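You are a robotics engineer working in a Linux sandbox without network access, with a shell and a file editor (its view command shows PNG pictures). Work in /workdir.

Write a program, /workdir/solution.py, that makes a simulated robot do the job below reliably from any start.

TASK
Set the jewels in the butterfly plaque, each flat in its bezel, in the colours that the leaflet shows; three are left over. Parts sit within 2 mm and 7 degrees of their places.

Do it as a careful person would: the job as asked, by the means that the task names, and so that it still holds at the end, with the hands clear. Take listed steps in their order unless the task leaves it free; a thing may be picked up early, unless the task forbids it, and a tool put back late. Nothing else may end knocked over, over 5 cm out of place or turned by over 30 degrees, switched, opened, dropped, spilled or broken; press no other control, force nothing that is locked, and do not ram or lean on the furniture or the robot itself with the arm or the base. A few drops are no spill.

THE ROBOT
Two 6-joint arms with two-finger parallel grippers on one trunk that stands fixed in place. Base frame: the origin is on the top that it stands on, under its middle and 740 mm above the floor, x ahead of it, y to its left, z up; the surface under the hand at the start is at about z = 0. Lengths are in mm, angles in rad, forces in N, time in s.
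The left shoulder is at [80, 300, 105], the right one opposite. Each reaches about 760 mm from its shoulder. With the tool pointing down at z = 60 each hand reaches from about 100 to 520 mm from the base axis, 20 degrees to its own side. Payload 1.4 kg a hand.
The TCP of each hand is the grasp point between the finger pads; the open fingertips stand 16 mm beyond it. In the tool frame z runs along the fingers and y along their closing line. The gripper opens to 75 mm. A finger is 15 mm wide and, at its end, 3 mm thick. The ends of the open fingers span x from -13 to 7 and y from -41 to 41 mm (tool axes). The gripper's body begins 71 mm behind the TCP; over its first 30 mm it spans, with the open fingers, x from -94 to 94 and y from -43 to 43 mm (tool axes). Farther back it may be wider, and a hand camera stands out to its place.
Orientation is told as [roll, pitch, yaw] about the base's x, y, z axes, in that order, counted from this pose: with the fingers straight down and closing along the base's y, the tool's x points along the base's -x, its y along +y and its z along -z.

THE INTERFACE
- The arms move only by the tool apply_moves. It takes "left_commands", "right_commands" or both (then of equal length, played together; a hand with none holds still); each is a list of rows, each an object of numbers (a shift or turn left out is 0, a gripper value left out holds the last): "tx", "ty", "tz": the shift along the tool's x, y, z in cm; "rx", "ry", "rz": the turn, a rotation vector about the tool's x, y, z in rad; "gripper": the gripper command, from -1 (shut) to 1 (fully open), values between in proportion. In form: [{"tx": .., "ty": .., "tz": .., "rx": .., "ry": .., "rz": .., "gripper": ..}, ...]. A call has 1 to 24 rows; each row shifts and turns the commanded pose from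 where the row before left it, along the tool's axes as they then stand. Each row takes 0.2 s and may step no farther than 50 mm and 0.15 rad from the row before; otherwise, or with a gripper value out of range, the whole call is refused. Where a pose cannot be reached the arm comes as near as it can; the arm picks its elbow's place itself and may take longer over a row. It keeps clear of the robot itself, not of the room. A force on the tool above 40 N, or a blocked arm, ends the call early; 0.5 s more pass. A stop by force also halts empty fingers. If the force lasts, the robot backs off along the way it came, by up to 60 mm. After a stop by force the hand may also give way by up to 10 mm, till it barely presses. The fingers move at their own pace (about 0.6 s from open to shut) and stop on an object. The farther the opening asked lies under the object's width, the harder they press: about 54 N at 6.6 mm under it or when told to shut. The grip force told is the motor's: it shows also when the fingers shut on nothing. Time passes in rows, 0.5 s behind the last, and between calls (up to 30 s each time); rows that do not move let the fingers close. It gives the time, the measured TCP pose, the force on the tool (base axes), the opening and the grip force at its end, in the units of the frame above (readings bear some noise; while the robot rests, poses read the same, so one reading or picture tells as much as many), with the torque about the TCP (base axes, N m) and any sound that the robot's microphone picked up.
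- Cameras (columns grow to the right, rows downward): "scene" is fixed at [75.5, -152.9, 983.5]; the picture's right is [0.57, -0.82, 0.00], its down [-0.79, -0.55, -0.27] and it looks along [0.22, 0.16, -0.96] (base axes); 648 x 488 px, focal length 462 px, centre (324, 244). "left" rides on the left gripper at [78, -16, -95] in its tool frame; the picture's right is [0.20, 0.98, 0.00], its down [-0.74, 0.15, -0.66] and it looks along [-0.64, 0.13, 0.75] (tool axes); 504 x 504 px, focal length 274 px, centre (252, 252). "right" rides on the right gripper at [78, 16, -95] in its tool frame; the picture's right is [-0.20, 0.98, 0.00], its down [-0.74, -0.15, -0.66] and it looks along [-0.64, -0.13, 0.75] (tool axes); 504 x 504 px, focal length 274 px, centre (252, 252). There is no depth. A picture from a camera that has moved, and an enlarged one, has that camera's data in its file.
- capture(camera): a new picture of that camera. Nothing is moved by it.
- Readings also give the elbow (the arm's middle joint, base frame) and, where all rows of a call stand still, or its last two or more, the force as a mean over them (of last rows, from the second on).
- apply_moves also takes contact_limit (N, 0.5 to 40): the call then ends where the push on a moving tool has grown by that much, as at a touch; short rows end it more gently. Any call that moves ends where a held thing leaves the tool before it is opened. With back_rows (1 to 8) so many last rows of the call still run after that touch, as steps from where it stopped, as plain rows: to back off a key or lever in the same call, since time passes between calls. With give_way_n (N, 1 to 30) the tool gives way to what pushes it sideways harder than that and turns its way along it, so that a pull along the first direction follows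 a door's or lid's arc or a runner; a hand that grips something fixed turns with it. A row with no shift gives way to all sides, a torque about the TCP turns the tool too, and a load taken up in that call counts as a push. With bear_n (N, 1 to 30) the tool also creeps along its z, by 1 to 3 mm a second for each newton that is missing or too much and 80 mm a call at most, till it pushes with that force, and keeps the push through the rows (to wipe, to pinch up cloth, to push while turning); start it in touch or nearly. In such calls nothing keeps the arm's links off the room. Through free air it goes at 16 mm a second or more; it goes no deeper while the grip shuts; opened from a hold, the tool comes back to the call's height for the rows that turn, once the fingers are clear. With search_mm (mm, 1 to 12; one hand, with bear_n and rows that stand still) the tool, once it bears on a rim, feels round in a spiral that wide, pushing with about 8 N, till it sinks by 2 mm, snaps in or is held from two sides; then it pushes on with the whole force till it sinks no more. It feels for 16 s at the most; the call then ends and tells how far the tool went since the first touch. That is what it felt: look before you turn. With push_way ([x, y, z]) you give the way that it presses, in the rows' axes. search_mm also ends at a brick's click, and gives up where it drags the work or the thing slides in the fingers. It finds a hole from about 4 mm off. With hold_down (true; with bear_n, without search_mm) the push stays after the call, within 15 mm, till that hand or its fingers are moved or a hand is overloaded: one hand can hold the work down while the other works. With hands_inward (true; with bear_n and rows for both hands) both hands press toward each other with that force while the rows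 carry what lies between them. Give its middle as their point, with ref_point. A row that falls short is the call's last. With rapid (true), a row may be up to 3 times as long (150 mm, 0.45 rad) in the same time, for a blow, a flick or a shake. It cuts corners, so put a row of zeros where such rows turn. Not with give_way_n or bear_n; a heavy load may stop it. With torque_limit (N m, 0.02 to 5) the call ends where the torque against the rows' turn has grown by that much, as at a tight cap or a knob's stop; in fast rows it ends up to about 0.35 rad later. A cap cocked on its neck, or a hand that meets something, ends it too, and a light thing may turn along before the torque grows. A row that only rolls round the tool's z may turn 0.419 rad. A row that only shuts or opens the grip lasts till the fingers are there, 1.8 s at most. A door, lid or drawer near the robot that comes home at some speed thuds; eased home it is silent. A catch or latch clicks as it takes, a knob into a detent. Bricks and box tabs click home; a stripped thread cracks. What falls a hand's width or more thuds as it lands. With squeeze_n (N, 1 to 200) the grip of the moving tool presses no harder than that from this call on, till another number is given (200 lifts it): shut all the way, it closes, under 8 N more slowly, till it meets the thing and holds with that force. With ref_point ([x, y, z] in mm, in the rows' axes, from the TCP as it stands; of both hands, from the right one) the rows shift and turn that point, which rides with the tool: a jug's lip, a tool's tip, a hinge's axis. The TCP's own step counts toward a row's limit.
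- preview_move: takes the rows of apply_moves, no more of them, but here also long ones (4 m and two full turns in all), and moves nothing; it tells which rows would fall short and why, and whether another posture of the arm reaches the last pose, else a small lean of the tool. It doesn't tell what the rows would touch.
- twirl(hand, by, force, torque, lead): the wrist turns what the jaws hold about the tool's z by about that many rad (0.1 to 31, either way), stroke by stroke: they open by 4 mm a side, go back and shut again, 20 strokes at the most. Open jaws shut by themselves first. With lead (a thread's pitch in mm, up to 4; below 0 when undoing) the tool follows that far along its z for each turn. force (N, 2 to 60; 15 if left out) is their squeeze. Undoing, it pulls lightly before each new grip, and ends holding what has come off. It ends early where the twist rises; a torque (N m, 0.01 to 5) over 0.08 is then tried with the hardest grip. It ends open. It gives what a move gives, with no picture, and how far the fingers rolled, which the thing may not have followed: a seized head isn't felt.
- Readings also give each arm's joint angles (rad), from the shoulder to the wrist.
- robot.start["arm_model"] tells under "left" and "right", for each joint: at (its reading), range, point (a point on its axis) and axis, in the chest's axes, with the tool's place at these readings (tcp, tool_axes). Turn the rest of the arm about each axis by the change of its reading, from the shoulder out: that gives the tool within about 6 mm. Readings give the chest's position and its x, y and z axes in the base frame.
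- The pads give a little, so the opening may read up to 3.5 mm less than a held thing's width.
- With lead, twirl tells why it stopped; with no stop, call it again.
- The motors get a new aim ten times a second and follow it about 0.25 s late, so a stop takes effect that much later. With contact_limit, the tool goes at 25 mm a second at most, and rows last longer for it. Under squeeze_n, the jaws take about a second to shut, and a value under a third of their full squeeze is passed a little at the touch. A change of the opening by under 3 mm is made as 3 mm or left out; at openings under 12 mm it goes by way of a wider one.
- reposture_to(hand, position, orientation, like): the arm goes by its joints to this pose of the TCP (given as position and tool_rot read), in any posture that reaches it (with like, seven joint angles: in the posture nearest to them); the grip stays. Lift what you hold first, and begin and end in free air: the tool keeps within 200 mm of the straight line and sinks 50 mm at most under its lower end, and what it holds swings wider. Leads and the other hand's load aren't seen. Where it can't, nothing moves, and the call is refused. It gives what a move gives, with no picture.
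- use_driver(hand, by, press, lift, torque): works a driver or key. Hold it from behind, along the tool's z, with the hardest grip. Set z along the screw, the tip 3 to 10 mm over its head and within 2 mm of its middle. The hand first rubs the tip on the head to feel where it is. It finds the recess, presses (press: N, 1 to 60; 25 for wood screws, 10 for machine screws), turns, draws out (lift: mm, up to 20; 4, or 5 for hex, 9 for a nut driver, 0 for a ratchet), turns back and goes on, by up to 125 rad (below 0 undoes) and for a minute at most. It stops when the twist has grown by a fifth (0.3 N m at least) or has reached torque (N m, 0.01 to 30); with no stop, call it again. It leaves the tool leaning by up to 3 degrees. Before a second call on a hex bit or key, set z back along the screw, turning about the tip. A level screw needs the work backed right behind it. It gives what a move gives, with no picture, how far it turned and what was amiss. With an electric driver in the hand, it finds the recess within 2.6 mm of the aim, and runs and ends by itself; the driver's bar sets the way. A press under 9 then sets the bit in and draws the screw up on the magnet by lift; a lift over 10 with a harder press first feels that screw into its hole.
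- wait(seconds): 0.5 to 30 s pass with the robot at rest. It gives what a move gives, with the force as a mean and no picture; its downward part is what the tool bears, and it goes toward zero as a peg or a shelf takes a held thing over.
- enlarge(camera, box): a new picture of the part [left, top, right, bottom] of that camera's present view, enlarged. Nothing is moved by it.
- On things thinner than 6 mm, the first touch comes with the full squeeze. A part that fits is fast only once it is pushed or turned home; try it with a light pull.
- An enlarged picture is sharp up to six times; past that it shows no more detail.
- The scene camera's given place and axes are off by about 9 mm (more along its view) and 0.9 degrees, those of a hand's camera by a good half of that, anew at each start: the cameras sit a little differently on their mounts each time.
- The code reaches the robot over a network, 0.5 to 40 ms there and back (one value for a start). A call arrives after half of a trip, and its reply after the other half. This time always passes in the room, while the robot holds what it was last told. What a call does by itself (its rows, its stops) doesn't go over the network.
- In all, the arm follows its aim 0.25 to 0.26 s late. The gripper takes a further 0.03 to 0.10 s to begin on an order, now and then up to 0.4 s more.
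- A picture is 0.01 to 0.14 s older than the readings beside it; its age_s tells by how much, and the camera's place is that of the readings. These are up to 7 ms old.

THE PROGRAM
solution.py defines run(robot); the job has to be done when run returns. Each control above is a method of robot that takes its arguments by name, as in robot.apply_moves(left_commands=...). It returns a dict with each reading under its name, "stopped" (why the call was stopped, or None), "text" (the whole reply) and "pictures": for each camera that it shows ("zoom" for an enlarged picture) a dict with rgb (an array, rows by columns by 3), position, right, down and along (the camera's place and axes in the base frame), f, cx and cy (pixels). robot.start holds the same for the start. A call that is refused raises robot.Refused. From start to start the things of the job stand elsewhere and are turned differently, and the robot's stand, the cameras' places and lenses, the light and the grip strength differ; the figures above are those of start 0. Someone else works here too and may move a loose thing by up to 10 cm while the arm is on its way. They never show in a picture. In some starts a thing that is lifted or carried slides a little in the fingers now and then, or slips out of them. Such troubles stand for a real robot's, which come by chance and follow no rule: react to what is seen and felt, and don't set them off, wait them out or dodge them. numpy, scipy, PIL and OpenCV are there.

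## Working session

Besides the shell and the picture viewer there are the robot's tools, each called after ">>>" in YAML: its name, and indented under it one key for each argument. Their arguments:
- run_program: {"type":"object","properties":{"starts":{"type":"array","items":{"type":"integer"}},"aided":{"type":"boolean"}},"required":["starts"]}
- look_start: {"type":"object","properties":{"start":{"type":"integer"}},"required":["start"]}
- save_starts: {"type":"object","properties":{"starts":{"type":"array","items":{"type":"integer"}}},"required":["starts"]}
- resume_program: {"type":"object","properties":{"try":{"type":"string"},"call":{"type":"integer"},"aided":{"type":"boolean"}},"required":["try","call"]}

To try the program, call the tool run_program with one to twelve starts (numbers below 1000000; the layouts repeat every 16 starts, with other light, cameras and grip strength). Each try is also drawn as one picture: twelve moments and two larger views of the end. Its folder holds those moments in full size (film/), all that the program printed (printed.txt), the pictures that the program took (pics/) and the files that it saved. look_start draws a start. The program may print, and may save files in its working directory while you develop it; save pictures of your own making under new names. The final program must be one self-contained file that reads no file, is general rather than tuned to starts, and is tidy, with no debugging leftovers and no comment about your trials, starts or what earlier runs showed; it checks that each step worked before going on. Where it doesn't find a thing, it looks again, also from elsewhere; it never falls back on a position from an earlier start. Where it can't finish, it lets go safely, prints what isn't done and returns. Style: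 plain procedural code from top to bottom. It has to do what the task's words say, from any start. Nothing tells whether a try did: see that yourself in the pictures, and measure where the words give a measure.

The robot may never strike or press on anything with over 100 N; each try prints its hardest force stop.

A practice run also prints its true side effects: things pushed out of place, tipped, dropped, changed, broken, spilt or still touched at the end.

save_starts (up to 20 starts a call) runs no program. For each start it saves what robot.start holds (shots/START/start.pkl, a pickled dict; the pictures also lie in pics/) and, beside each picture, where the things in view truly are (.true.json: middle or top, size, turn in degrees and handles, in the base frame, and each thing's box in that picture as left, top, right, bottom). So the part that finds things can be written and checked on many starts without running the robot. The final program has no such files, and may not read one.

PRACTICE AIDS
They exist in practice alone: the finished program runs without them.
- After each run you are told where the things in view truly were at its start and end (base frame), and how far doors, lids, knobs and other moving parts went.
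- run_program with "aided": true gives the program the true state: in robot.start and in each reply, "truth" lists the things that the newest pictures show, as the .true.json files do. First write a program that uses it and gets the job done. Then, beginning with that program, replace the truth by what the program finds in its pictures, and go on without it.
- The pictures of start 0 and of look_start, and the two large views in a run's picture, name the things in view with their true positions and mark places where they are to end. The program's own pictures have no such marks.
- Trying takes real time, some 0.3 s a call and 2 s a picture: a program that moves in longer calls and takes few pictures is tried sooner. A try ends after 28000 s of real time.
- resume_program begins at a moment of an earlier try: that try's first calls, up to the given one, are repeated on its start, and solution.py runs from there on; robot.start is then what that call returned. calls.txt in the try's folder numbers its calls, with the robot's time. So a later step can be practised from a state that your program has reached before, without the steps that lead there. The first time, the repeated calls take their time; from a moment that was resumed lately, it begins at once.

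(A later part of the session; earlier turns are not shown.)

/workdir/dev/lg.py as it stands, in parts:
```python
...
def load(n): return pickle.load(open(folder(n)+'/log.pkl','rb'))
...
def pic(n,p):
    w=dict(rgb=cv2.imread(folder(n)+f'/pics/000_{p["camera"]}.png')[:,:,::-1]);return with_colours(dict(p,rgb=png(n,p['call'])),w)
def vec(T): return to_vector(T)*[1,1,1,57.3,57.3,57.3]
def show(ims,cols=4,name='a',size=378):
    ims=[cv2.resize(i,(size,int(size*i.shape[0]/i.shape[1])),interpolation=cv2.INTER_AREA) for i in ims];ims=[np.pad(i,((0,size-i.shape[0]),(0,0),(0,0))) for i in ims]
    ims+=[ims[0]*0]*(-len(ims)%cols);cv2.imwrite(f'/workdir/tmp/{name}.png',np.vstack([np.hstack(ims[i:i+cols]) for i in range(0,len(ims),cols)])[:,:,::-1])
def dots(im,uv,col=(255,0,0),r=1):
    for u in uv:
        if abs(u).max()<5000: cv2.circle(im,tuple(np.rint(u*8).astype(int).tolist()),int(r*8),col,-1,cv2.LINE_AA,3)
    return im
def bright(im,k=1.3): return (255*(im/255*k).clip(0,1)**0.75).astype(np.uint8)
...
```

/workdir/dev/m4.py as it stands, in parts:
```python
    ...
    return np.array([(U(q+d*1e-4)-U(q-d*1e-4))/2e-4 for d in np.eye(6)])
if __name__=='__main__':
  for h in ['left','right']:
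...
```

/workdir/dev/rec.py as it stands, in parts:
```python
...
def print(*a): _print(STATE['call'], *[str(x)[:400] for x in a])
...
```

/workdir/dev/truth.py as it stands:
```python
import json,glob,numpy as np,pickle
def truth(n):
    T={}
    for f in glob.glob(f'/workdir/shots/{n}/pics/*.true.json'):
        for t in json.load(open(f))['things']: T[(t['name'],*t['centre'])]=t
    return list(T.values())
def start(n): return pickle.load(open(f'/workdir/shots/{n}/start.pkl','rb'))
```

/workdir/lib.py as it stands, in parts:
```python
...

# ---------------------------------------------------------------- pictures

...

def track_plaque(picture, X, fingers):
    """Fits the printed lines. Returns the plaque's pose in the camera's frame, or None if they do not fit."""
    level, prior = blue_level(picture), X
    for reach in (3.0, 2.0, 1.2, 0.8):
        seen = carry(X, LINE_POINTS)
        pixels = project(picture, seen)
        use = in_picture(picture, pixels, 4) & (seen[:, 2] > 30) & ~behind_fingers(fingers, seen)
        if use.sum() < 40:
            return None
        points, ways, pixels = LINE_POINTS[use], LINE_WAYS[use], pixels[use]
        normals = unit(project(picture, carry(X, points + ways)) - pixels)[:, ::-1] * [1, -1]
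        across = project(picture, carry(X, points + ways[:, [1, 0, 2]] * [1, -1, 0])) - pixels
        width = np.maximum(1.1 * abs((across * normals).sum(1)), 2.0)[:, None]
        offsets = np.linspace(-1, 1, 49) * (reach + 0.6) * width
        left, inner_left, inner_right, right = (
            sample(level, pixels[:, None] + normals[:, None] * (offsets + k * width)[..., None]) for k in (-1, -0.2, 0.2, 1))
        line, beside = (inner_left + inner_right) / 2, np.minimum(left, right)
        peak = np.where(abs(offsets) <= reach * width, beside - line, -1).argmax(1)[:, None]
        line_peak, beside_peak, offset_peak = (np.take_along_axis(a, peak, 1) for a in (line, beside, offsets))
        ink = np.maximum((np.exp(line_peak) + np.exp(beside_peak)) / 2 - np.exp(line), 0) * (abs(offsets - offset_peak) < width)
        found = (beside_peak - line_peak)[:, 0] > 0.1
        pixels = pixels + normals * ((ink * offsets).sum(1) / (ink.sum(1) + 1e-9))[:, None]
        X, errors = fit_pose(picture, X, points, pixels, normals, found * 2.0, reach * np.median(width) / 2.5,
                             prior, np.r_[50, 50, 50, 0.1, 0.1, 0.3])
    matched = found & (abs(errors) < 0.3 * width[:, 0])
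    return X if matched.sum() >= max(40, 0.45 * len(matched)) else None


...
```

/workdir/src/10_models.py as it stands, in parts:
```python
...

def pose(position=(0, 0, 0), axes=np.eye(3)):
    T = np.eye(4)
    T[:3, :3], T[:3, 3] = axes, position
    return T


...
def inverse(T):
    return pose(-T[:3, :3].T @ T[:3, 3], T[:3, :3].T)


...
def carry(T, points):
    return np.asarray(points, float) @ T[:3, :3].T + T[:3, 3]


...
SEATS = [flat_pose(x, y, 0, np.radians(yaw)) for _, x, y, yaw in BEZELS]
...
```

>>> save_starts:
  starts: [120,121,122,123,124,125,126,127,128,129,130,131,132,133,134,135,136,137,138,139]

```text
shots/120: start.pkl, pics/000_scene.true.json, pics/000_right.true.json, pics/000_left.true.json
shots/121: start.pkl, pics/000_scene.true.json, pics/000_right.true.json, pics/000_left.true.json
shots/122: start.pkl, pics/000_scene.true.json, pics/000_right.true.json, pics/000_left.true.json
shots/123: start.pkl, pics/000_scene.true.json, pics/000_right.true.json, pics/000_left.true.json
shots/124: start.pkl, pics/000_scene.true.json, pics/000_right.true.json, pics/000_left.true.json
shots/125: start.pkl, pics/000_scene.true.json, pics/000_right.true.json, pics/000_left.true.json
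shots/126: start.pkl, pics/000_scene.true.json, pics/000_right.true.json, pics/000_left.true.json
shots/127: start.pkl, pics/000_scene.true.json, pics/000_right.true.json, pics/000_left.true.json
shots/128: start.pkl, pics/000_scene.true.json, pics/000_right.true.json, pics/000_left.true.json
shots/129: start.pkl, pics/000_scene.true.json, pics/000_right.true.json, pics/000_left.true.json
shots/130: start.pkl, pics/000_scene.true.json, pics/000_right.true.json, pics/000_left.true.json
shots/131: start.pkl, pics/000_scene.true.json, pics/000_right.true.json, pics/000_left.true.json
shots/132: start.pkl, pics/000_scene.true.json, pics/000_right.true.json, pics/000_left.true.json
shots/133: start.pkl, pics/000_scene.true.json, pics/000_right.true.json, pics/000_left.true.json
shots/134: start.pkl, pics/000_scene.true.json, pics/000_right.true.json, pics/000_left.true.json
shots/135: start.pkl, pics/000_scene.true.json, pics/000_right.true.json, pics/000_left.true.json
shots/136: start.pkl, pics/000_scene.true.json, pics/000_right.true.json, pics/000_left.true.json
shots/137: start.pkl, pics/000_scene.true.json, pics/000_right.true.json, pics/000_left.true.json
shots/138: start.pkl, pics/000_scene.true.json, pics/000_right.true.json, pics/000_left.true.json
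shots/139: start.pkl, pics/000_scene.true.json, pics/000_right.true.json, pics/000_left.true.json
```

>>> save_starts:
  starts: [140,141,142,143,144,145,146,147,148,149,150,151,152,153,154,155,156,157,158,159]

```text
shots/140: start.pkl, pics/000_scene.true.json, pics/000_right.true.json, pics/000_left.true.json
shots/141: start.pkl, pics/000_scene.true.json, pics/000_right.true.json, pics/000_left.true.json
shots/142: start.pkl, pics/000_scene.true.json, pics/000_right.true.json, pics/000_left.true.json
shots/143: start.pkl, pics/000_scene.true.json, pics/000_right.true.json, pics/000_left.true.json
shots/144: start.pkl, pics/000_scene.true.json, pics/000_right.true.json, pics/000_left.true.json
shots/145: start.pkl, pics/000_scene.true.json, pics/000_right.true.json, pics/000_left.true.json
shots/146: start.pkl, pics/000_scene.true.json, pics/000_right.true.json, pics/000_left.true.json
shots/147: start.pkl, pics/000_scene.true.json, pics/000_right.true.json, pics/000_left.true.json
shots/148: start.pkl, pics/000_scene.true.json, pics/000_right.true.json, pics/000_left.true.json
shots/149: start.pkl, pics/000_scene.true.json, pics/000_right.true.json, pics/000_left.true.json
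shots/150: start.pkl, pics/000_scene.true.json, pics/000_right.true.json, pics/000_left.true.json
shots/151: start.pkl, pics/000_scene.true.json, pics/000_right.true.json, pics/000_left.true.json
shots/152: start.pkl, pics/000_scene.true.json, pics/000_right.true.json, pics/000_left.true.json
shots/153: start.pkl, pics/000_scene.true.json, pics/000_right.true.json, pics/000_left.true.json
shots/154: start.pkl, pics/000_scene.true.json, pics/000_right.true.json, pics/000_left.true.json
shots/155: start.pkl, pics/000_scene.true.json, pics/000_right.true.json, pics/000_left.true.json
shots/156: start.pkl, pics/000_scene.true.json, pics/000_right.true.json, pics/000_left.true.json
shots/157: start.pkl, pics/000_scene.true.json, pics/000_right.true.json, pics/000_left.true.json
shots/158: start.pkl, pics/000_scene.true.json, pics/000_right.true.json, pics/000_left.true.json
shots/159: start.pkl, pics/000_scene.true.json, pics/000_right.true.json, pics/000_left.true.json
```

>>> save_starts:
  starts: [160,161,162,163,164,165,166,167,168,169,170,171,172,173,174,175,176,177,27,28]

```text
shots/160: start.pkl, pics/000_scene.true.json, pics/000_right.true.json, pics/000_left.true.json
shots/161: start.pkl, pics/000_scene.true.json, pics/000_right.true.json, pics/000_left.true.json
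shots/162: start.pkl, pics/000_scene.true.json, pics/000_right.true.json, pics/000_left.true.json
shots/163: start.pkl, pics/000_scene.true.json, pics/000_right.true.json, pics/000_left.true.json
shots/164: start.pkl, pics/000_scene.true.json, pics/000_right.true.json, pics/000_left.true.json
shots/165: start.pkl, pics/000_scene.true.json, pics/000_right.true.json, pics/000_left.true.json
shots/166: start.pkl, pics/000_scene.true.json, pics/000_right.true.json, pics/000_left.true.json
shots/167: start.pkl, pics/000_scene.true.json, pics/000_right.true.json, pics/000_left.true.json
shots/168: start.pkl, pics/000_scene.true.json, pics/000_right.true.json, pics/000_left.true.json
shots/169: start.pkl, pics/000_scene.true.json, pics/000_right.true.json, pics/000_left.true.json
shots/170: start.pkl, pics/000_scene.true.json, pics/000_right.true.json, pics/000_left.true.json
shots/171: start.pkl, pics/000_scene.true.json, pics/000_right.true.json, pics/000_left.true.json
shots/172: start.pkl, pics/000_scene.true.json, pics/000_right.true.json, pics/000_left.true.json
shots/173: start.pkl, pics/000_scene.true.json, pics/000_right.true.json, pics/000_left.true.json
shots/174: start.pkl, pics/000_scene.true.json, pics/000_right.true.json, pics/000_left.true.json
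shots/175: start.pkl, pics/000_scene.true.json, pics/000_right.true.json, pics/000_left.true.json
shots/176: start.pkl, pics/000_scene.true.json, pics/000_right.true.json, pics/000_left.true.json
shots/177: start.pkl, pics/000_scene.true.json, pics/000_right.true.json, pics/000_left.true.json
shots/27: start.pkl, pics/000_scene.true.json, pics/000_right.true.json, pics/000_left.true.json
shots/28: start.pkl, pics/000_scene.true.json, pics/000_right.true.json, pics/000_left.true.json
```

```bash
cd /workdir; cd dev; python - <<'E'
from lg import *
from truth import *
import os
ims=[]
for s in sorted(map(int,os.listdir('../shots'))):
    S=start(s);p=S['pictures']['scene']
    if p['along'][2]>-0.88:
        pl=[t for t in truth(s) if 'plaque' in t['name']]
        print(s,s%16,np.round(p['position']),np.round(p['along'],2),round(p['f']),pl and pl[0]['centre'])
        im=bright(p['rgb']);cv2.putText(im,str(s),(5,25),0,0.9,(255,0,0),2);ims.append(im)
print(len(ims));show(ims[:20],4,size=440)
E
```

```text
27 11 [-250.  742.  441.] [ 0.56 -0.73 -0.4 ] 623 [320.0, 106.0, 12.0]
28 12 [112. 625. 736.] [ 0.19 -0.7  -0.69] 610 [291.0, -73.0, 12.0]
116 4 [-232.  581. 1105.] [ 0.38 -0.49 -0.79] 670 [297.0, 0.0, 12.0]
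124 12 [-119.  743. 1044.] [ 0.33 -0.62 -0.71] 670 [291.0, -73.0, 12.0]
128 0 [-183.  979.  843.] [ 0.36 -0.71 -0.6 ] 670 [329.0, 122.0, 12.0]
136 8 [-430. 1578.  582.] [ 0.43 -0.85 -0.31] 670 [294.0, 226.0, 12.0]
139 11 [-438.  979.  634.] [ 0.59 -0.69 -0.42] 670 [320.0, 106.0, 12.0]
140 12 [105. 802. 343.] [ 0.22 -0.94 -0.28] 670 [291.0, -73.0, 12.0]
145 1 [-369.  633.  985.] [ 0.49 -0.53 -0.7 ] 670 [336.0, 9.0, 12.0]
150 6 [-102. -292.  891.] [ 0.39  0.43 -0.81] 599 [335.0, 202.0, 12.0]
155 11 [-403. 1046.  541.] [ 0.53 -0.77 -0.35] 670 [320.0, 106.0, 12.0]
163 3 [ 17. 528. 792.] [ 0.23 -0.57 -0.79] 502 [240.0, 63.0, 12.0]
171 11 [-252.  741.  438.] [ 0.56 -0.73 -0.39] 622 [320.0, 106.0, 12.0]
13
```

View /workdir/tmp/a.png

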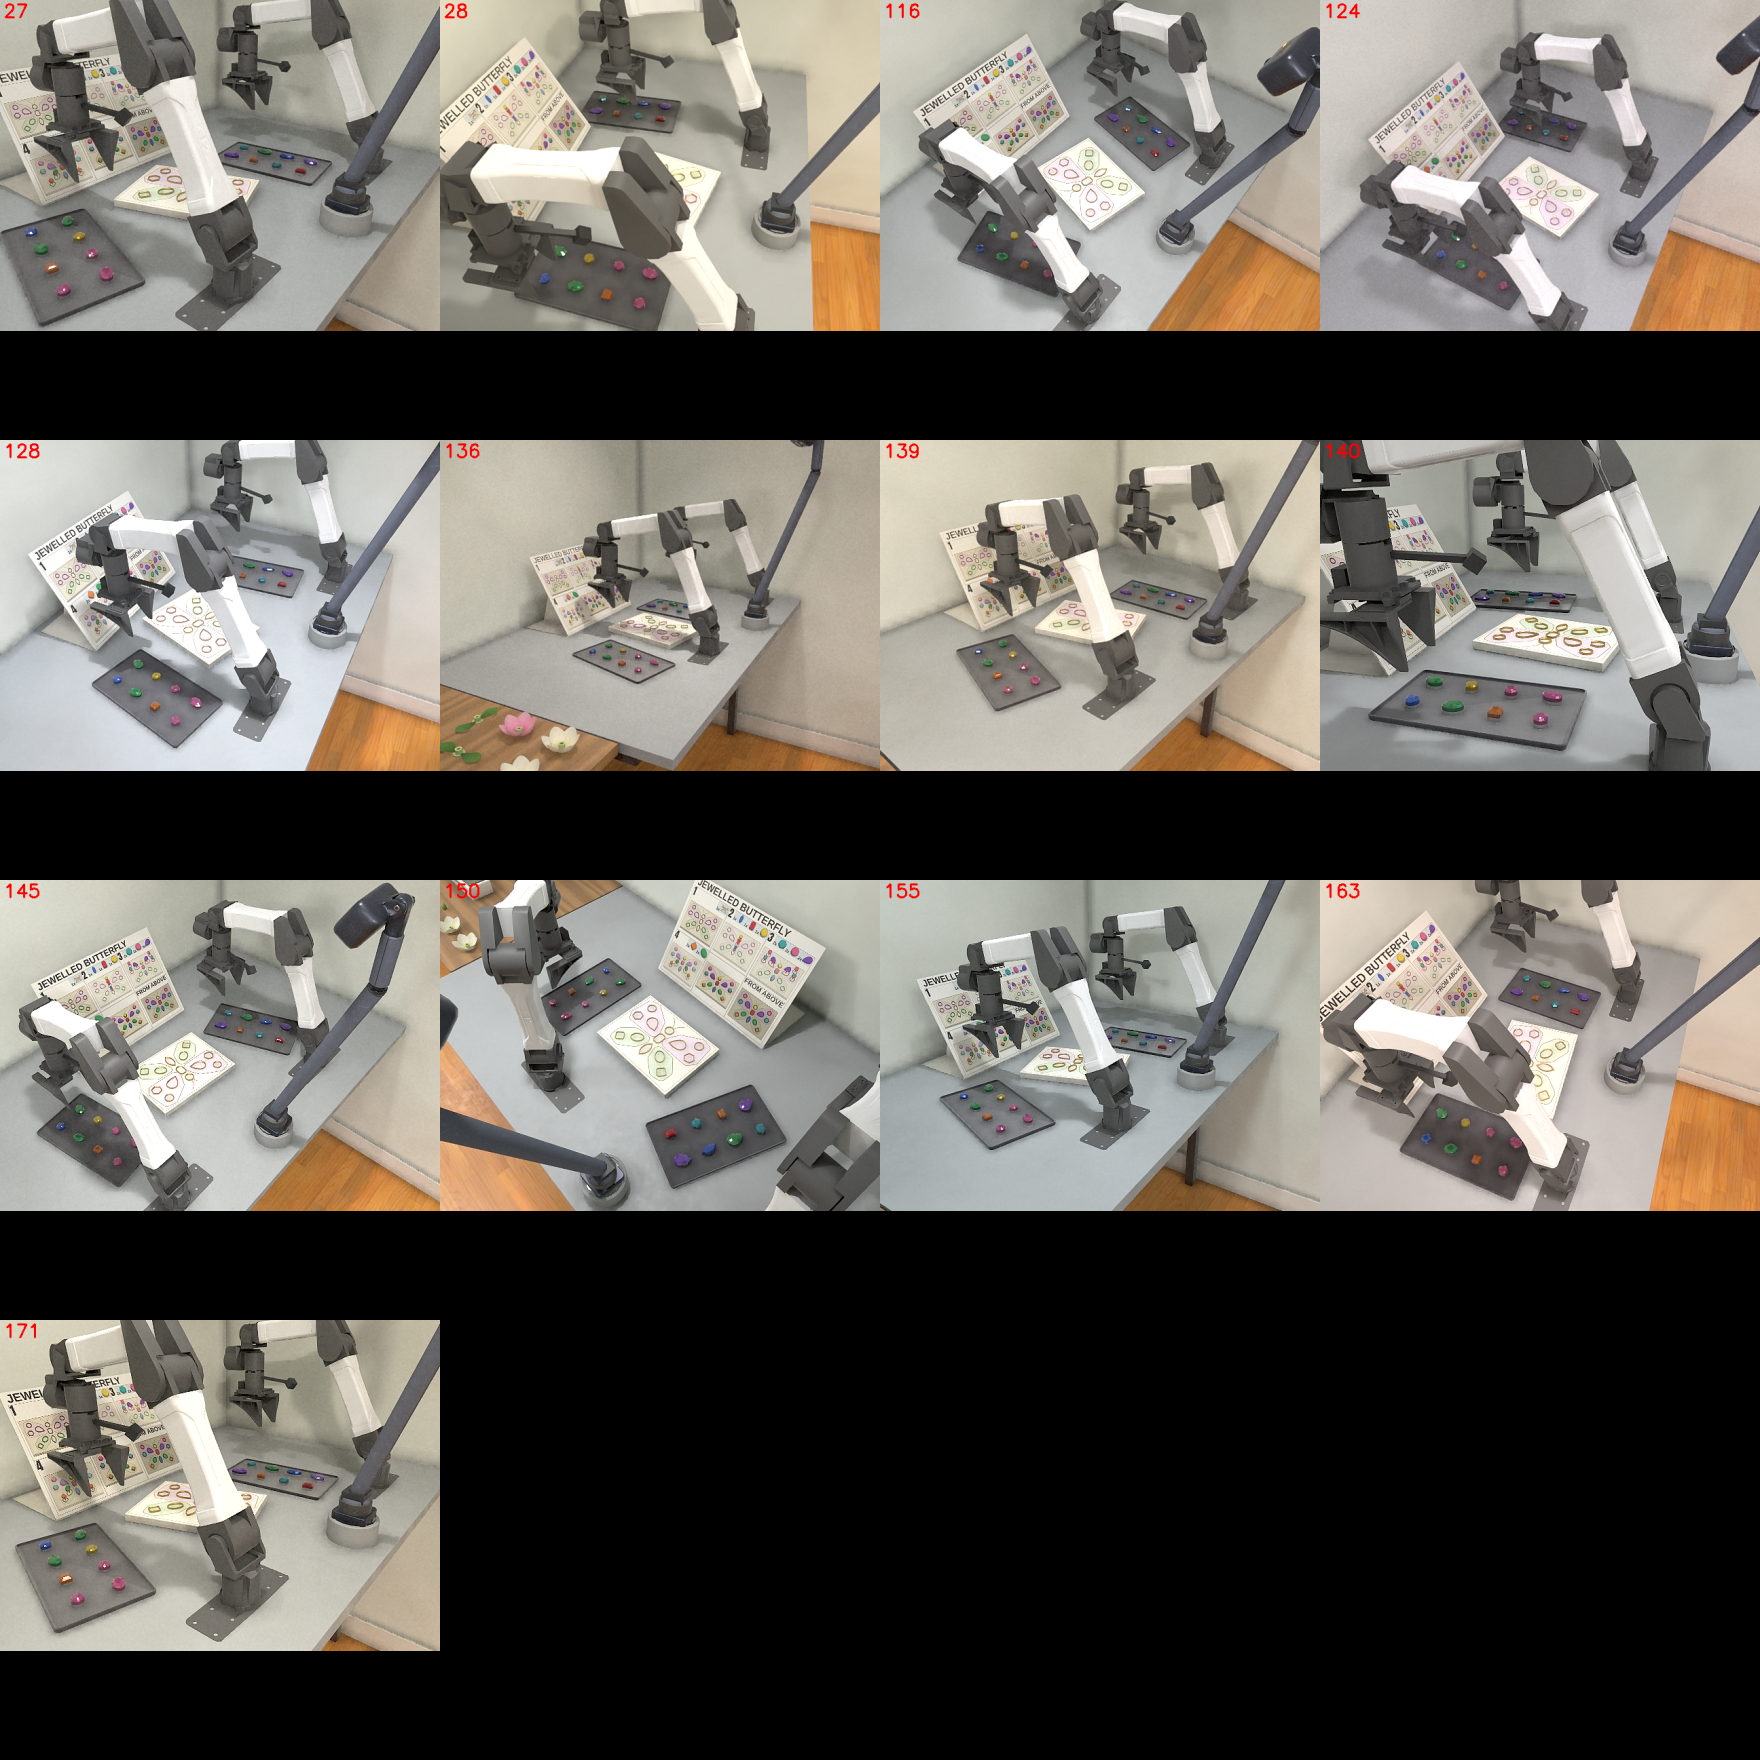

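```bash
cd /workdir; head -12 runs/012_start30/printed.txt; ls runs/012_start30; cd dev; python - <<'E'
from lg import *
for n in ['12/30','12/24','12/32']:
  L=load(n)
  print(n,[(e['call'],vec(e['result'])[[0,1,5]].round(0).tolist()) for e in L if e['kind']=='find_plaque'][:9])
E
```

```text
272 Setback: the plaque is not where it was
294 Setback: the plaque is not where it was
314 Setback: the plaque is not where it was
329 Setback: the plaque is not where it was
349 Setback: the plaque is not where it was
365 Setback: the plaque is not where it was
387 Setback: the plaque is not where it was
400 Setback: the plaque is not where it was
418 Setback: the plaque is not where it was
426 Setback: the plaque is not where it was
441 Setback: the plaque is not where it was
456 Setback: the plaque is not where it was
calls.txt
film
film.png
log.pkl
pics
printed.txt
solution.py
12/30 [(0, [256.0, -98.0, 160.0]), (33, [256.0, -98.0, 160.0]), (49, [256.0, -98.0, 160.0]), (275, [256.0, -98.0, 160.0]), (297, [256.0, -98.0, 160.0]), (317, [256.0, -98.0, 160.0]), (332, [256.0, -98.0, 160.0]), (352, [256.0, -98.0, 160.0]), (368, [256.0, -98.0, 160.0])]
12/24 [(0, [271.0, 217.0, -10.0]), (33, [271.0, 217.0, -10.0]), (46, [271.0, 217.0, -10.0]), (351, [271.0, 218.0, -10.0])]
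12/32 [(0, [323.0, 135.0, -17.0]), (28, [323.0, 135.0, -17.0]), (49, [323.0, 135.0, -17.0]), (330, [323.0, 135.0, -17.0])]
```

```bash
cd /workdir/dev; python tr.py 12/30 250 316 | cut -c1-150
```

```text
250   move l [181.8 182.3  10.8] err [-1.4  0.5 -0.1] [ 0.2  0.2 -0.1] droop [-3.  4. -1. -6. -0.  3.] F [ 1. -0. -1.]
252     jewel round 0.51 [0.7, -0.6, -1.8, -0.5, 1.1, 0.5]
252   move l [182.5 181.7   9.1] err [-0.4 -0.5 -0.3] [0.2 0.2 0.1] droop [-3.  3.  0. -6.  0.  1.] F [ 0. -0.  0.]
254     jewel round 0.52 [-0.1, 0.0, -0.1, 0.2, 0.2, 0.0]
254 fingers 0 -> 19.8 
255   move l [182.1 181.4  23.5] err [ 1.6 -0.2 -0.4] [ 0.1  0.1 -0. ] droop [-3.  0.  1. -5. -0.  3.] F [-1. -1. -1.]
256     held [  0.6   0.3  -6.    0.7  -0.5 -11.6]
257     jewel round 0.43 [0.6, 0.4, 0.2, 0.7, -0.4, -0.3]
257 SET_IN_BEZEL  the plaque is not where it was
257   move l [183.7 181.2  62. ] err [ 0.6 -0.8 -0.5] [ 0.   0.  -0.1] droop [-3. -1.  2. -5. -0.  3.] F [-0.  0.  0.]
258   move l [ 146.5 -129.3   62. ] err [-1.9 -2.  -1.1] [-0.1  0.2 -0.3] droop [-2. -2.  2. -3.  1.  3.] F [-1.  2. -1.]
260     plaque [ 0.5 -0.5 -0.1  0.2 -0.  -0.1] 
260     held [  0.5   0.4  -6.    0.8   0.1 -11.4]
261     jewel round 0.45 [-0.1, 0.0, -0.0, 0.1, 0.5, 0.2]
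261     off [-1.  -4.1 34.2  0.1  0.5  0. ] [ 4.3 34.1 34.3]
261   move l [ 146.2 -128.6   44.2] err [-0.7  0.7 -1. ] [0.4 0.2 0.2] droop [-2. -3.  3. -5.  2.  3.] F [ 1. -2.  0.]
262   move l [ 146.2 -128.6   33.2] err [-0.8 -0.3  0.9] [-0.2 -0.  -0.1] droop [-2. -2.  2. -4.  2.  3.] F [ 0. -0.  0.]
263   move l [ 146.2 -128.6   33.2] err [0.5 0.6 0.1] [-0.1  0.   0.2] droop [-3. -1. -4. -3.  2.  2.] F [-0.  0.  0.]
265     plaque [-0.5 -0.8  0.1  0.1  0.1  0.1] 
265     held [  0.6   0.4  -6.    0.9  -0.1 -11.5]
266     jewel round 0.43 [0.1, 0.0, -0.0, 0.1, -0.2, -0.1]
266     off [-1.1  0.7  7.1 -0.  -0.  -0.2] [1.3 7.1 7.1]
266   move l [ 147.4 -128.9   33.1] err [-0.  -1.   1.2] [-0.2 -0.  -0.2] droop [-3. -2. -3. -4.  3.  3.] F [0. 2. 0.]
267   move l [ 147.4 -128.9   33.1] err [ 0.1 -1.2  0.9] [-0.3 -0.1 -0. ] droop [-3.  0. -2. -3.  2.  2.] F [-1.  0.  0.]
268   move l [ 147.4 -128.9   33.1] err [ 0.3 -0.8  0.5] [-0.2 -0.  -0. ] droop [-3.  0. -2. -3.  2.  3.] F [-1.  2. -1.]
270     plaque [-0.5 -0.9 -0.1  0.1 -0.   0.1] 
270     off [-0.2 -1.1  7.6 -0.2 -0.1 -0. ] [1.1 7.6 7.6]
270   move l [ 147.5 -128.9   24.5] err [-0.2  0.2  1.4] [0.1 0.  0.1] droop [-3.  0. -2. -3.  2.  3.] F [-1. -0.  3.]
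272     plaque None 
272   move l [ 147.3 -128.7   62. ] err [ 0.6  0.6 -0.9] [-0.2  0.   0. ] droop [-3.  1. -5. -0.  2.  4.] F [ 1.  0. -1.]
273   move l [310. 300. 100.] err [3.3 4.5 1.6] [ 0.6 -0.   0.2] droop [-9. -7. 14. -4. -5.  7.] F [2. 0. 0.]
277 SET_IN_BEZEL  the plaque is not where it was
277   move l [ 146.6 -129.4   62. ] err [-7.2  1.9  0.5] [ 0.3  0.5 -0.3] droop [-4. -2.  8. -4. -1.  5.] F [-1.  2. -2.]
279   move l [ 146.6 -129.4   62. ] err [-3.3  2.2  0.2] [ 0.2  0.2 -0.1] droop [-3.  0.  3. -3. -0.  4.] F [-0.  0. -2.]
281     plaque [-0.7 -0.8  0.   0.   0.   0. ] 
281     held [  0.4   0.3  -5.9   0.7  -0.  -11.4]
282     jewel round 0.44 [-0.1, -0.1, 0.1, -0.1, 0.1, 0.1]
282     off [-4.7  1.6 36.2  0.1  0.4 -0. ] [ 5.  36.1 36.2]
282   move l [ 147.6 -128.8   43.9] err [-0.7  0.1 -1. ] [0.2 0.2 0.2] droop [-3. -0.  3. -3.  1.  3.] F [-1. -1.  0.]
283   move l [ 147.6 -128.8   32.9] err [-0.8  1.2 -1. ] [0.4 0.2 0.2] droop [-3. -1.  2. -4.  3.  2.] F [-1. -0. -0.]
284   move l [ 147.6 -128.8   32.9] err [ 0.3  0.7 -0.7] [ 0.1 -0.2 -0.2] droop [-3.  1.  1. -4.  2.  2.] F [ 1. -2.  0.]
286     plaque [-0.2 -0.1  0.7  0.1  0.1  0.1] 
286     held [  0.4   0.3  -5.9   0.8  -0.1 -11.4]
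287     jewel round 0.42 [0.0, 0.0, 0.0, 0.1, -0.1, -0.0]
287     off [ 1.   1.4  5.6  0.3 -0.1 -0.3] [1.8 5.5 5.6]
287   move l [ 146.9 -129.4   33.4] err [ 0.4 -0.6  0.4] [-0.1 -0.2 -0. ] droop [-2.  1.  2. -5.  2.  2.] F [ 0.  1. -0.]
289     plaque [ 0.7  0.3  0.2  0.1  0.  -0.1] 
289     off [ 1.7 -0.9  7.6 -0.1 -0.3  0.1] [2.  7.5 7.7]
289   move l [ 145.8 -129.3   33.2] err [ 1.3 -0.9  0.1] [-0.3 -0.1  0.1] droop [-2.  1.  2. -4.  2.  2.] F [ 0. -1.  0.]
290   move l [ 145.8 -129.3   33.2] err [-0.3 -0.3 -0.5] [-0.1  0.1 -0. ] droop [-2.  1.  1. -3.  2.  3.] F [-0.  0. -1.]
292     plaque [ 0.9  0.7 -0.   0.1  0.  -0.1] 
292     off [ 0.4 -0.2  6.8 -0.1  0.1  0.1] [0.5 6.8 6.8]
292   move l [ 145.5 -129.4   24.4] err [-0.1 -0.1  1.1] [ 0.  -0.  -0.1] droop [-2.  1.  1. -3.  2.  3.] F [1. 1. 3.]
294     plaque None 
294   move l [ 145.4 -129.4   62. ] err [ 0.6 -0.5 -1.5] [ 0.  0. -0.] droop [-3.  1.  1. -2.  2.  3.] F [ 1.  0. -1.]
295   move l [310. 300. 100.] err [-0.4  2.8 -0.8] [0.5 0.3 0.2] droop [-4. -0.  1. -3. -0.  4.] F [ 1. -0. -0.]
299 SET_IN_BEZEL  the plaque is not where it was
299   move l [ 146.7 -129.3   62. ] err [-0.8 -1.1  1.4] [ 0.1  0.4 -0.2] droop [-4. -2.  6. -6.  2.  5.] F [-0.  3. -1.]
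302     plaque [ 0.7  0.4 -0.3 -0.  -0.1 -0.1] 
302     held [  0.4   0.3  -5.9   0.7   0.  -11.4]
303     jewel round 0.46 [-0.0, -0.0, 0.0, -0.1, 0.1, 0.1]
303     off [ 0.2 -1.3 37.7 -0.2  0.4  0. ] [ 1.3 37.6 37.8]
303   move l [ 145.9 -129.2   43.7] err [-1.6 -1.1  2.1] [-0.2 -0.1 -0.1] droop [-2.  2.  8. -7.  1.  4.] F [ 0. -0.  0.]
304   move l [ 145.9 -129.2   43.7] err [-0.6 -0.4 -0.4] [ 0.2 -0.1  0. ] droop [-2. -0.  9. -9.  1.  4.] F [-0.  0.  1.]
305   move l [ 145.9 -129.2   32.7] err [0.5 0.4 0.4] [0.1 0.  0.1] droop [ -3.  -1.  10. -10.   1.   4.] F [-0.  0.  0.]
307     plaque [-0.7 -0.6 -0.1  0.   0.   0.1] 
307     held [  0.4   0.4  -5.9   0.8   0.  -11.4]
308     jewel round 0.43 [0.0, 0.0, -0.0, 0.1, 0.0, -0.1]
308     off [-1.6  0.5  7.3  0.4  0.2 -0.2] [1.7 7.2 7.4]
308   move l [ 147.6 -129.2   32.8] err [-0.6  0.9 -2.2] [ 0.4 -0.1 -0. ] droop [ -2.  -2.  10. -10.   0.   2.] F [ 0. -2.  0.]
309   move l [ 147.6 -129.2   32.8] err [-0.1  0.9 -2.2] [ 0.3 -0.  -0. ] droop [ -2.  -2.   8. -10.   0.   3.] F [-0.  1.  0.]
310   move l [ 147.6 -129.2   32.8] err [ 0.9 -0.  -1.1] [0.  0.1 0.1] droop [-3. -3.  8. -9.  1.  3.] F [-0.  1. -1.]
312     plaque [-0.7 -0.7  0.2  0.  -0.   0.1] 
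312     off [ 0.5 -0.1  5.5 -0.   0.1  0.1] [0.5 5.4 5.5]
312   move l [ 147.7 -129.2   24.7] err [-0.4 -0.1  0.9] [-0.1  0.2 -0. ] droop [-3. -3.  8. -9.  1.  3.] F [-0.  1.  2.]
314     plaque None 
314   move l [ 147.2 -129.3   62. ] err [ 1.  -0.3 -0.9] [ 0.  -0.1  0.1] droop [-3. -3.  8. -9.  1.  3.] F [-0. -0. -0.]
315   move l [310. 300. 100.] err [ 0.2  2.3 -0.2] [0.7 0.  0.1] droop [-4. -4.  8. -9. -3.  3.] F [-0.  0. -0.]
```

View /workdir/tmp/a.png

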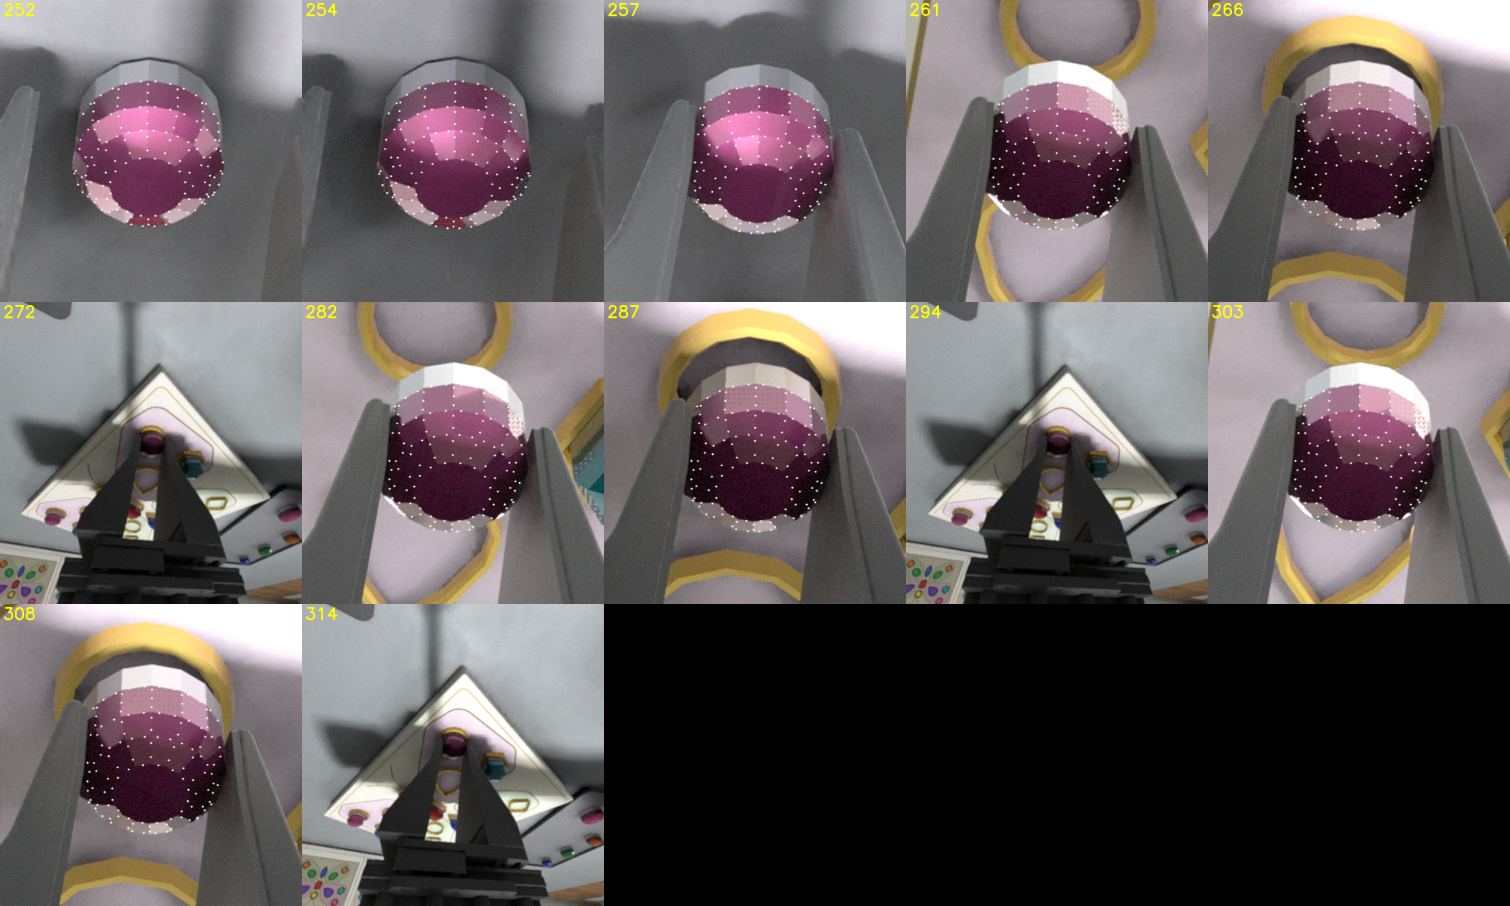

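```bash
cd /workdir/dev; cat > tp.py <<'E'
from lg import *
import inspect as ins
src=ins.getsource(lib.track_plaque).replace("return X if matched.sum() >= max(40, 0.45 * len(matched)) else None","return X,matched,found,pixels,carry(X,points),abs((across*normals).sum(1))")
exec(src.replace('def track_plaque','def tp'))
if __name__=='__main__':
  n='12/30';ims=[]
  for e in load(n):
    if e['kind']=='track_plaque' and e['call'] in(270,271,272,273) :
        P=pic(n,e['args'][0]);r=tp(P,e['args'][1],e['args'][2])
        if r is None: continue
        X,m,f,px,seen,w=r;print(e['call'],m.sum(),len(m),vec(inverse(e['args'][1])@X))
        im=cv2.resize(bright(P['rgb']),None,fx=2,fy=2);dots(im,px[m]*2+.5,(0,255,0));dots(im,px[~m]*2+.5,(255,0,0));ims.append(im)
  show(ims[:2],2,size=900)
E
python tp.py
```

```text
270 358 780 [-0.8  -1.28 -0.16  0.14  0.    0.12]
272 364 810 [-0.39 -0.36 -0.04  0.19  0.03  0.08]
272 363 810 [-0.08  0.32  0.89  0.25  0.21 -0.08]
272 364 810 [ 0.17  0.46  1.56 -0.36  0.1  -0.16]
```

View /workdir/tmp/a.png

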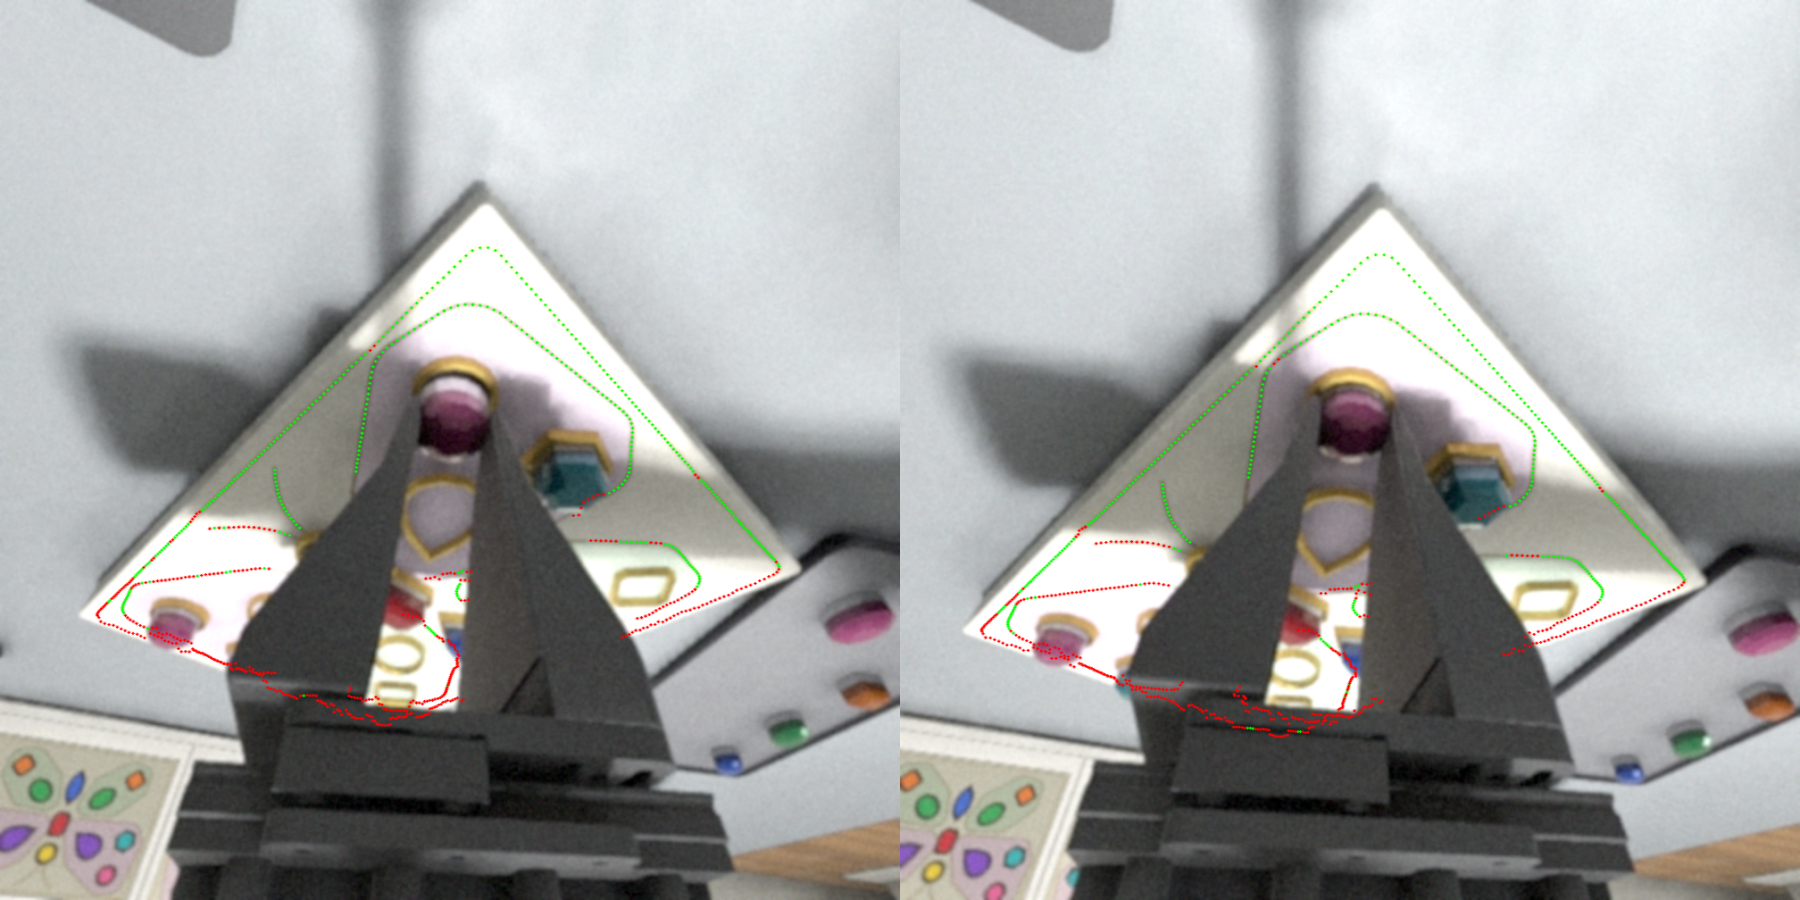

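```bash
cd /workdir/dev; cat ../runs/012_start32/printed.txt; python - <<'E'
from lg import *
L=load('12/32')
for e in L:
    if e['kind']=='pick' and e['call']>380: p=e['args'][1];print(e['call'],'pick',p['arm']['side'],round(p['cost'],2),p['jewel']['shape'],vec(p['start'])[[0,1,5]].round(),vec(p['grip']['hand']).round())
    if e['kind']=='set_down' and e['call']>380: print(e['call'],'  down',vec(e['args'][2])[[0,1,5]].round())
P=[e for e in L if e['kind']=='pick'][-1]['args'][0]['plaque']
print([vec(P@s)[[0,1,5]].round().tolist() for s in SEATS])
for e in L:
    if e['kind']=='pick' and e['call']<380: p=e['args'][1];print(e['call'],'pick',p['arm']['side'],round(p['cost'],2),p['jewel']['shape'],vec(p['start'])[[0,1,5]].round(),vec(p['grip']['hand']).round())
E
python tr.py 12/32 322 332 | cut -c1-150;  python tr.py 12/24 343 353 | cut -c1-150
```

```text
329 Setback: the jewel is not where it was
993 Not done: the square at (81, -62) on the plaque
993 calls 993 robot time 1110.0 real 1308 cpu 91
381 pick left 0.94 square [274. 438. -11.] [0. 0. 6. 0. 0. 0.]
412 pick right 0.69 square [ 321. -142.    9.] [0. 0. 6. 0. 0. 0.]
424   down [ 322. -144.   30.]
431 pick right 0.68 square [ 322. -145.   30.] [0. 0. 6. 0. 0. 0.]
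443   down [ 322. -144.   30.]
451 pick right 0.68 square [ 321. -146.   30.] [0. 0. 6. 0. 0. 0.]
462   down [ 322. -144.   30.]
469 pick right 0.68 square [ 322. -145.   30.] [0. 0. 6. 0. 0. 0.]
482   down [ 322. -144.   30.]
489 pick right 0.69 square [ 322. -145.   30.] [0. 0. 6. 0. 0. 0.]
501   down [ 322. -144.   30.]
508 pick right 0.68 square [ 320. -145.   30.] [0. 0. 6. 0. 0. 0.]
521   down [ 322. -144.   30.]
529 pick right 0.68 square [ 322. -145.   30.] [0. 0. 6. 0. 0. 0.]
542   down [ 322. -144.   30.]
549 pick right 0.68 square [ 321. -145.   30.] [0. 0. 6. 0. 0. 0.]
562   down [ 322. -144.   30.]
569 pick left 1.16 oval [337. 424.   0.] [0. 0. 6. 0. 0. 0.]
598 pick left 1.17 oval [386. 344. -32.] [0. 0. 6. 0. 0. 0.]
673 pick right 0.68 square [ 322. -145.   30.] [0. 0. 6. 0. 0. 0.]
686   down [ 322. -144.   30.]
693 pick right 0.69 square [ 323. -145.   30.] [0. 0. 6. 0. 0. 0.]
704   down [ 322. -144.   30.]
711 pick right 0.68 square [ 321. -145.   30.] [0. 0. 6. 0. 0. 0.]
722   down [ 322. -144.   30.]
729 pick right 0.68 square [ 322. -145.   29.] [0. 0. 6. 0. 0. 0.]
740   down [ 322. -144.   30.]
747 pick right 0.68 square [ 321. -145.   30.] [0. 0. 6. 0. 0. 0.]
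760   down [ 322. -144.   30.]
767 pick right 0.68 square [ 321. -145.   30.] [0. 0. 6. 0. 0. 0.]
780   down [ 322. -144.   30.]
787 pick right 0.68 square [ 321. -144.   30.] [0. 0. 6. 0. 0. 0.]
801   down [ 322. -144.   30.]
808 pick right 0.68 square [ 322. -144.   30.] [0. 0. 6. 0. 0. 0.]
819   down [ 322. -144.   30.]
826 pick right 0.68 square [ 321. -144.   30.] [0. 0. 6. 0. 0. 0.]
837   down [ 322. -144.   30.]
844 pick right 0.68 square [ 322. -144.   30.] [0. 0. 6. 0. 0. 0.]
857   down [ 322. -144.   30.]
864 pick right 0.69 square [ 323. -145.   30.] [0. 0. 6. 0. 0. 0.]
877   down [ 322. -144.   30.]
884 pick right 0.68 square [ 322. -145.   30.] [0. 0. 6. 0. 0. 0.]
900   down [ 322. -144.   30.]
907 pick right 0.69 square [ 323. -144.   30.] [0. 0. 6. 0. 0. 0.]
920   down [ 322. -144.   30.]
927 pick right 0.69 square [ 322. -145.   30.] [0. 0. 6. 0. 0. 0.]
942   down [ 322. -144.   30.]
949 pick right 0.69 square [ 322. -144.   30.] [0. 0. 6. 0. 0. 0.]
962   down [ 322. -144.   30.]
969 pick right 0.68 square [ 321. -145.   30.] [0. 0. 6. 0. 0. 0.]
984   down [ 322. -144.   30.]
[[311.0, 95.0, 73.0], [325.0, 143.0, 73.0], [336.0, 179.0, 73.0], [233.0, 184.0, 148.0], [425.0, 125.0, -2.0], [254.0, 225.0, -17.0], [430.0, 172.0, -17.0], [282.0, 181.0, -49.0], [383.0, 150.0, -165.0], [227.0, 100.0, -157.0], [382.0, 52.0, -57.0], [272.0, 118.0, -157.0], [356.0, 92.0, -57.0]]
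53 pick right 2.27 marquise [ 263. -208.   17.] [  0.   0.   7.   0. -14.   0.]
88 pick left 2.57 oblong [ 193. -148. -173.] [  0.   0.   7.  11. -11.  90.]
116 pick left 1.05 round [323. 358.   7.] [ 0.  0.  6.  0.  0. 11.]
147 pick left 2.54 hexagon [ 257. -142.  -96.] [  0.   0.   7.   0. -14.   0.]
179 pick right 4.19 hexagon [ 392. -196.   41.] [  0.   0.   8.   0. -28.   0.]
215 pick left 0.86 round [260. 372.  26.] [ 0.  0.  6.  0.  0. 11.]
242 pick left 1.14 round [210. 452.  55.] [ 0.  0.  6.  0.  0. 11.]
268 pick right 0.83 teardrop [ 195. -214.   -9.] [-1.  0.  6.  0.  0.  0.]
288 pick left 1.27 teardrop [240.  -1.   0.] [-1.  0.  6.  0.  0.  0.]
318 pick right 1.09 teardrop [ 382. -132.   28.] [-1.  0.  6.  0.  0.  0.]
332 pick right 0.88 teardrop [ 368. -174.   31.] [-1.  0.  6.  0.  0.  0.]
350 pick left 1.29 teardrop [190.   0.  90.] [ -1.   0.   6.   0.   0. 180.]
322 identify right [ 382. -132.   15.] -98 None
324 identify right [ 327. -210.   15.] 131 ('teardrop', array([ 324., -211.,   12.]))
325     jewel teardrop 0.47 [-2.6, 0.0, 0.3, -0.8, 0.4, 4.9]
325     jewel oblong 0.11 [0.6, -1.5, -5.8, 2.1, 0.9, -1.1]
325     jewel oval 0.13 [-0.9, 1.8, 0.4, 1.0, -0.9, -3.4]
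325 identify right [ 320. -142.   15.] 21 ('square', array([ 321., -142.,    9.]))
326     jewel square 0.51 [-0.1, 0.0, 0.2, 0.0, 0.0, -1.3]
326 identify right [ 368. -173.   15.] -97 ('teardrop', array([ 368., -174.,   31.]))
327     jewel teardrop 0.42 [-0.0, 0.2, 0.6, -0.8, 0.4, 0.0]
327 identify right [371.  42.  32.] 45 ('square', array([377.,  35.,  33.]))
328     jewel square 0.28 [-0.1, -0.2, -0.2, -1.0, -0.3, -1.4]
328     jewel oblong 0.24 [-4.8, -4.5, 3.0, -1.9, 16.1, 31.5]
328     jewel oval 0.14 [-5.5, -2.1, 3.1, 1.8, 20.3, -2.7]
328 identify right [417.  90.  32.] 34 None
329     jewel marquise 0.22 [1.3, -0.4, 0.6, 5.0, -0.1, -0.9]
329     jewel oblong 0.25 [-0.1, -1.4, 2.4, -1.7, -5.5, -13.0]
329   move r [ 310. -300.  100.] err [0.9 0.6 1.3] [-0.  -0.2 -0.6] droop [ 0.  2. -5.  2. -0.  1.] F [1. 2. 1.]
332 PICK  
332 fingers 75.0 -> 75.0 
343     jewel square 0.69 [0.1, 0.5, -0.0, -0.1, 0.2, 0.0]
343     off [ 0.1  0.5 -0.  -0.1  0.2  0. ] [ 0.5 -0.1  0. ]
343 FILL  
343 PICK  the jewel is not where it was
343 fingers 75.0 -> 74.7 
344   move l [180.9 172.1  62. ] err [-0.1  0.2 -0.2] [-0.1 -0.1  0.1] droop [-3. -0. -7.  9.  2. -0.] F [ 1. -1. -1.]
345   move l [347.8  -9.5  62. ] err [-1.3  0.2  0.8] [ 0.  -0.1 -0.3] droop [-2.  1. -9.  9.  2.  0.] F [-2.  2. -1.]
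346 identify left [348.  -9.  15.] 20 None
348 identify left [317. -15.  15.] 20 ('square', array([318., -15.,   2.]))
349     jewel square 0.71 [-0.0, -0.0, 0.3, 0.0, -0.6, -1.0]
349 identify left [338. -77.  15.] 135 ('teardrop', array([338., -77.,   1.]))
350     jewel teardrop 0.56 [0.4, -0.1, -0.1, -0.4, -0.1, -2.5]
350   move l [191.7 512.5 100. ] err [ 0.1  0.9 -0.5] [-0.1  0.4 -0.1] droop [-3. -1. -7.  8.  2.  1.] F [ 1.  0. -0.]
353 PICK  
353 fingers 75.0 -> 74.7 
```

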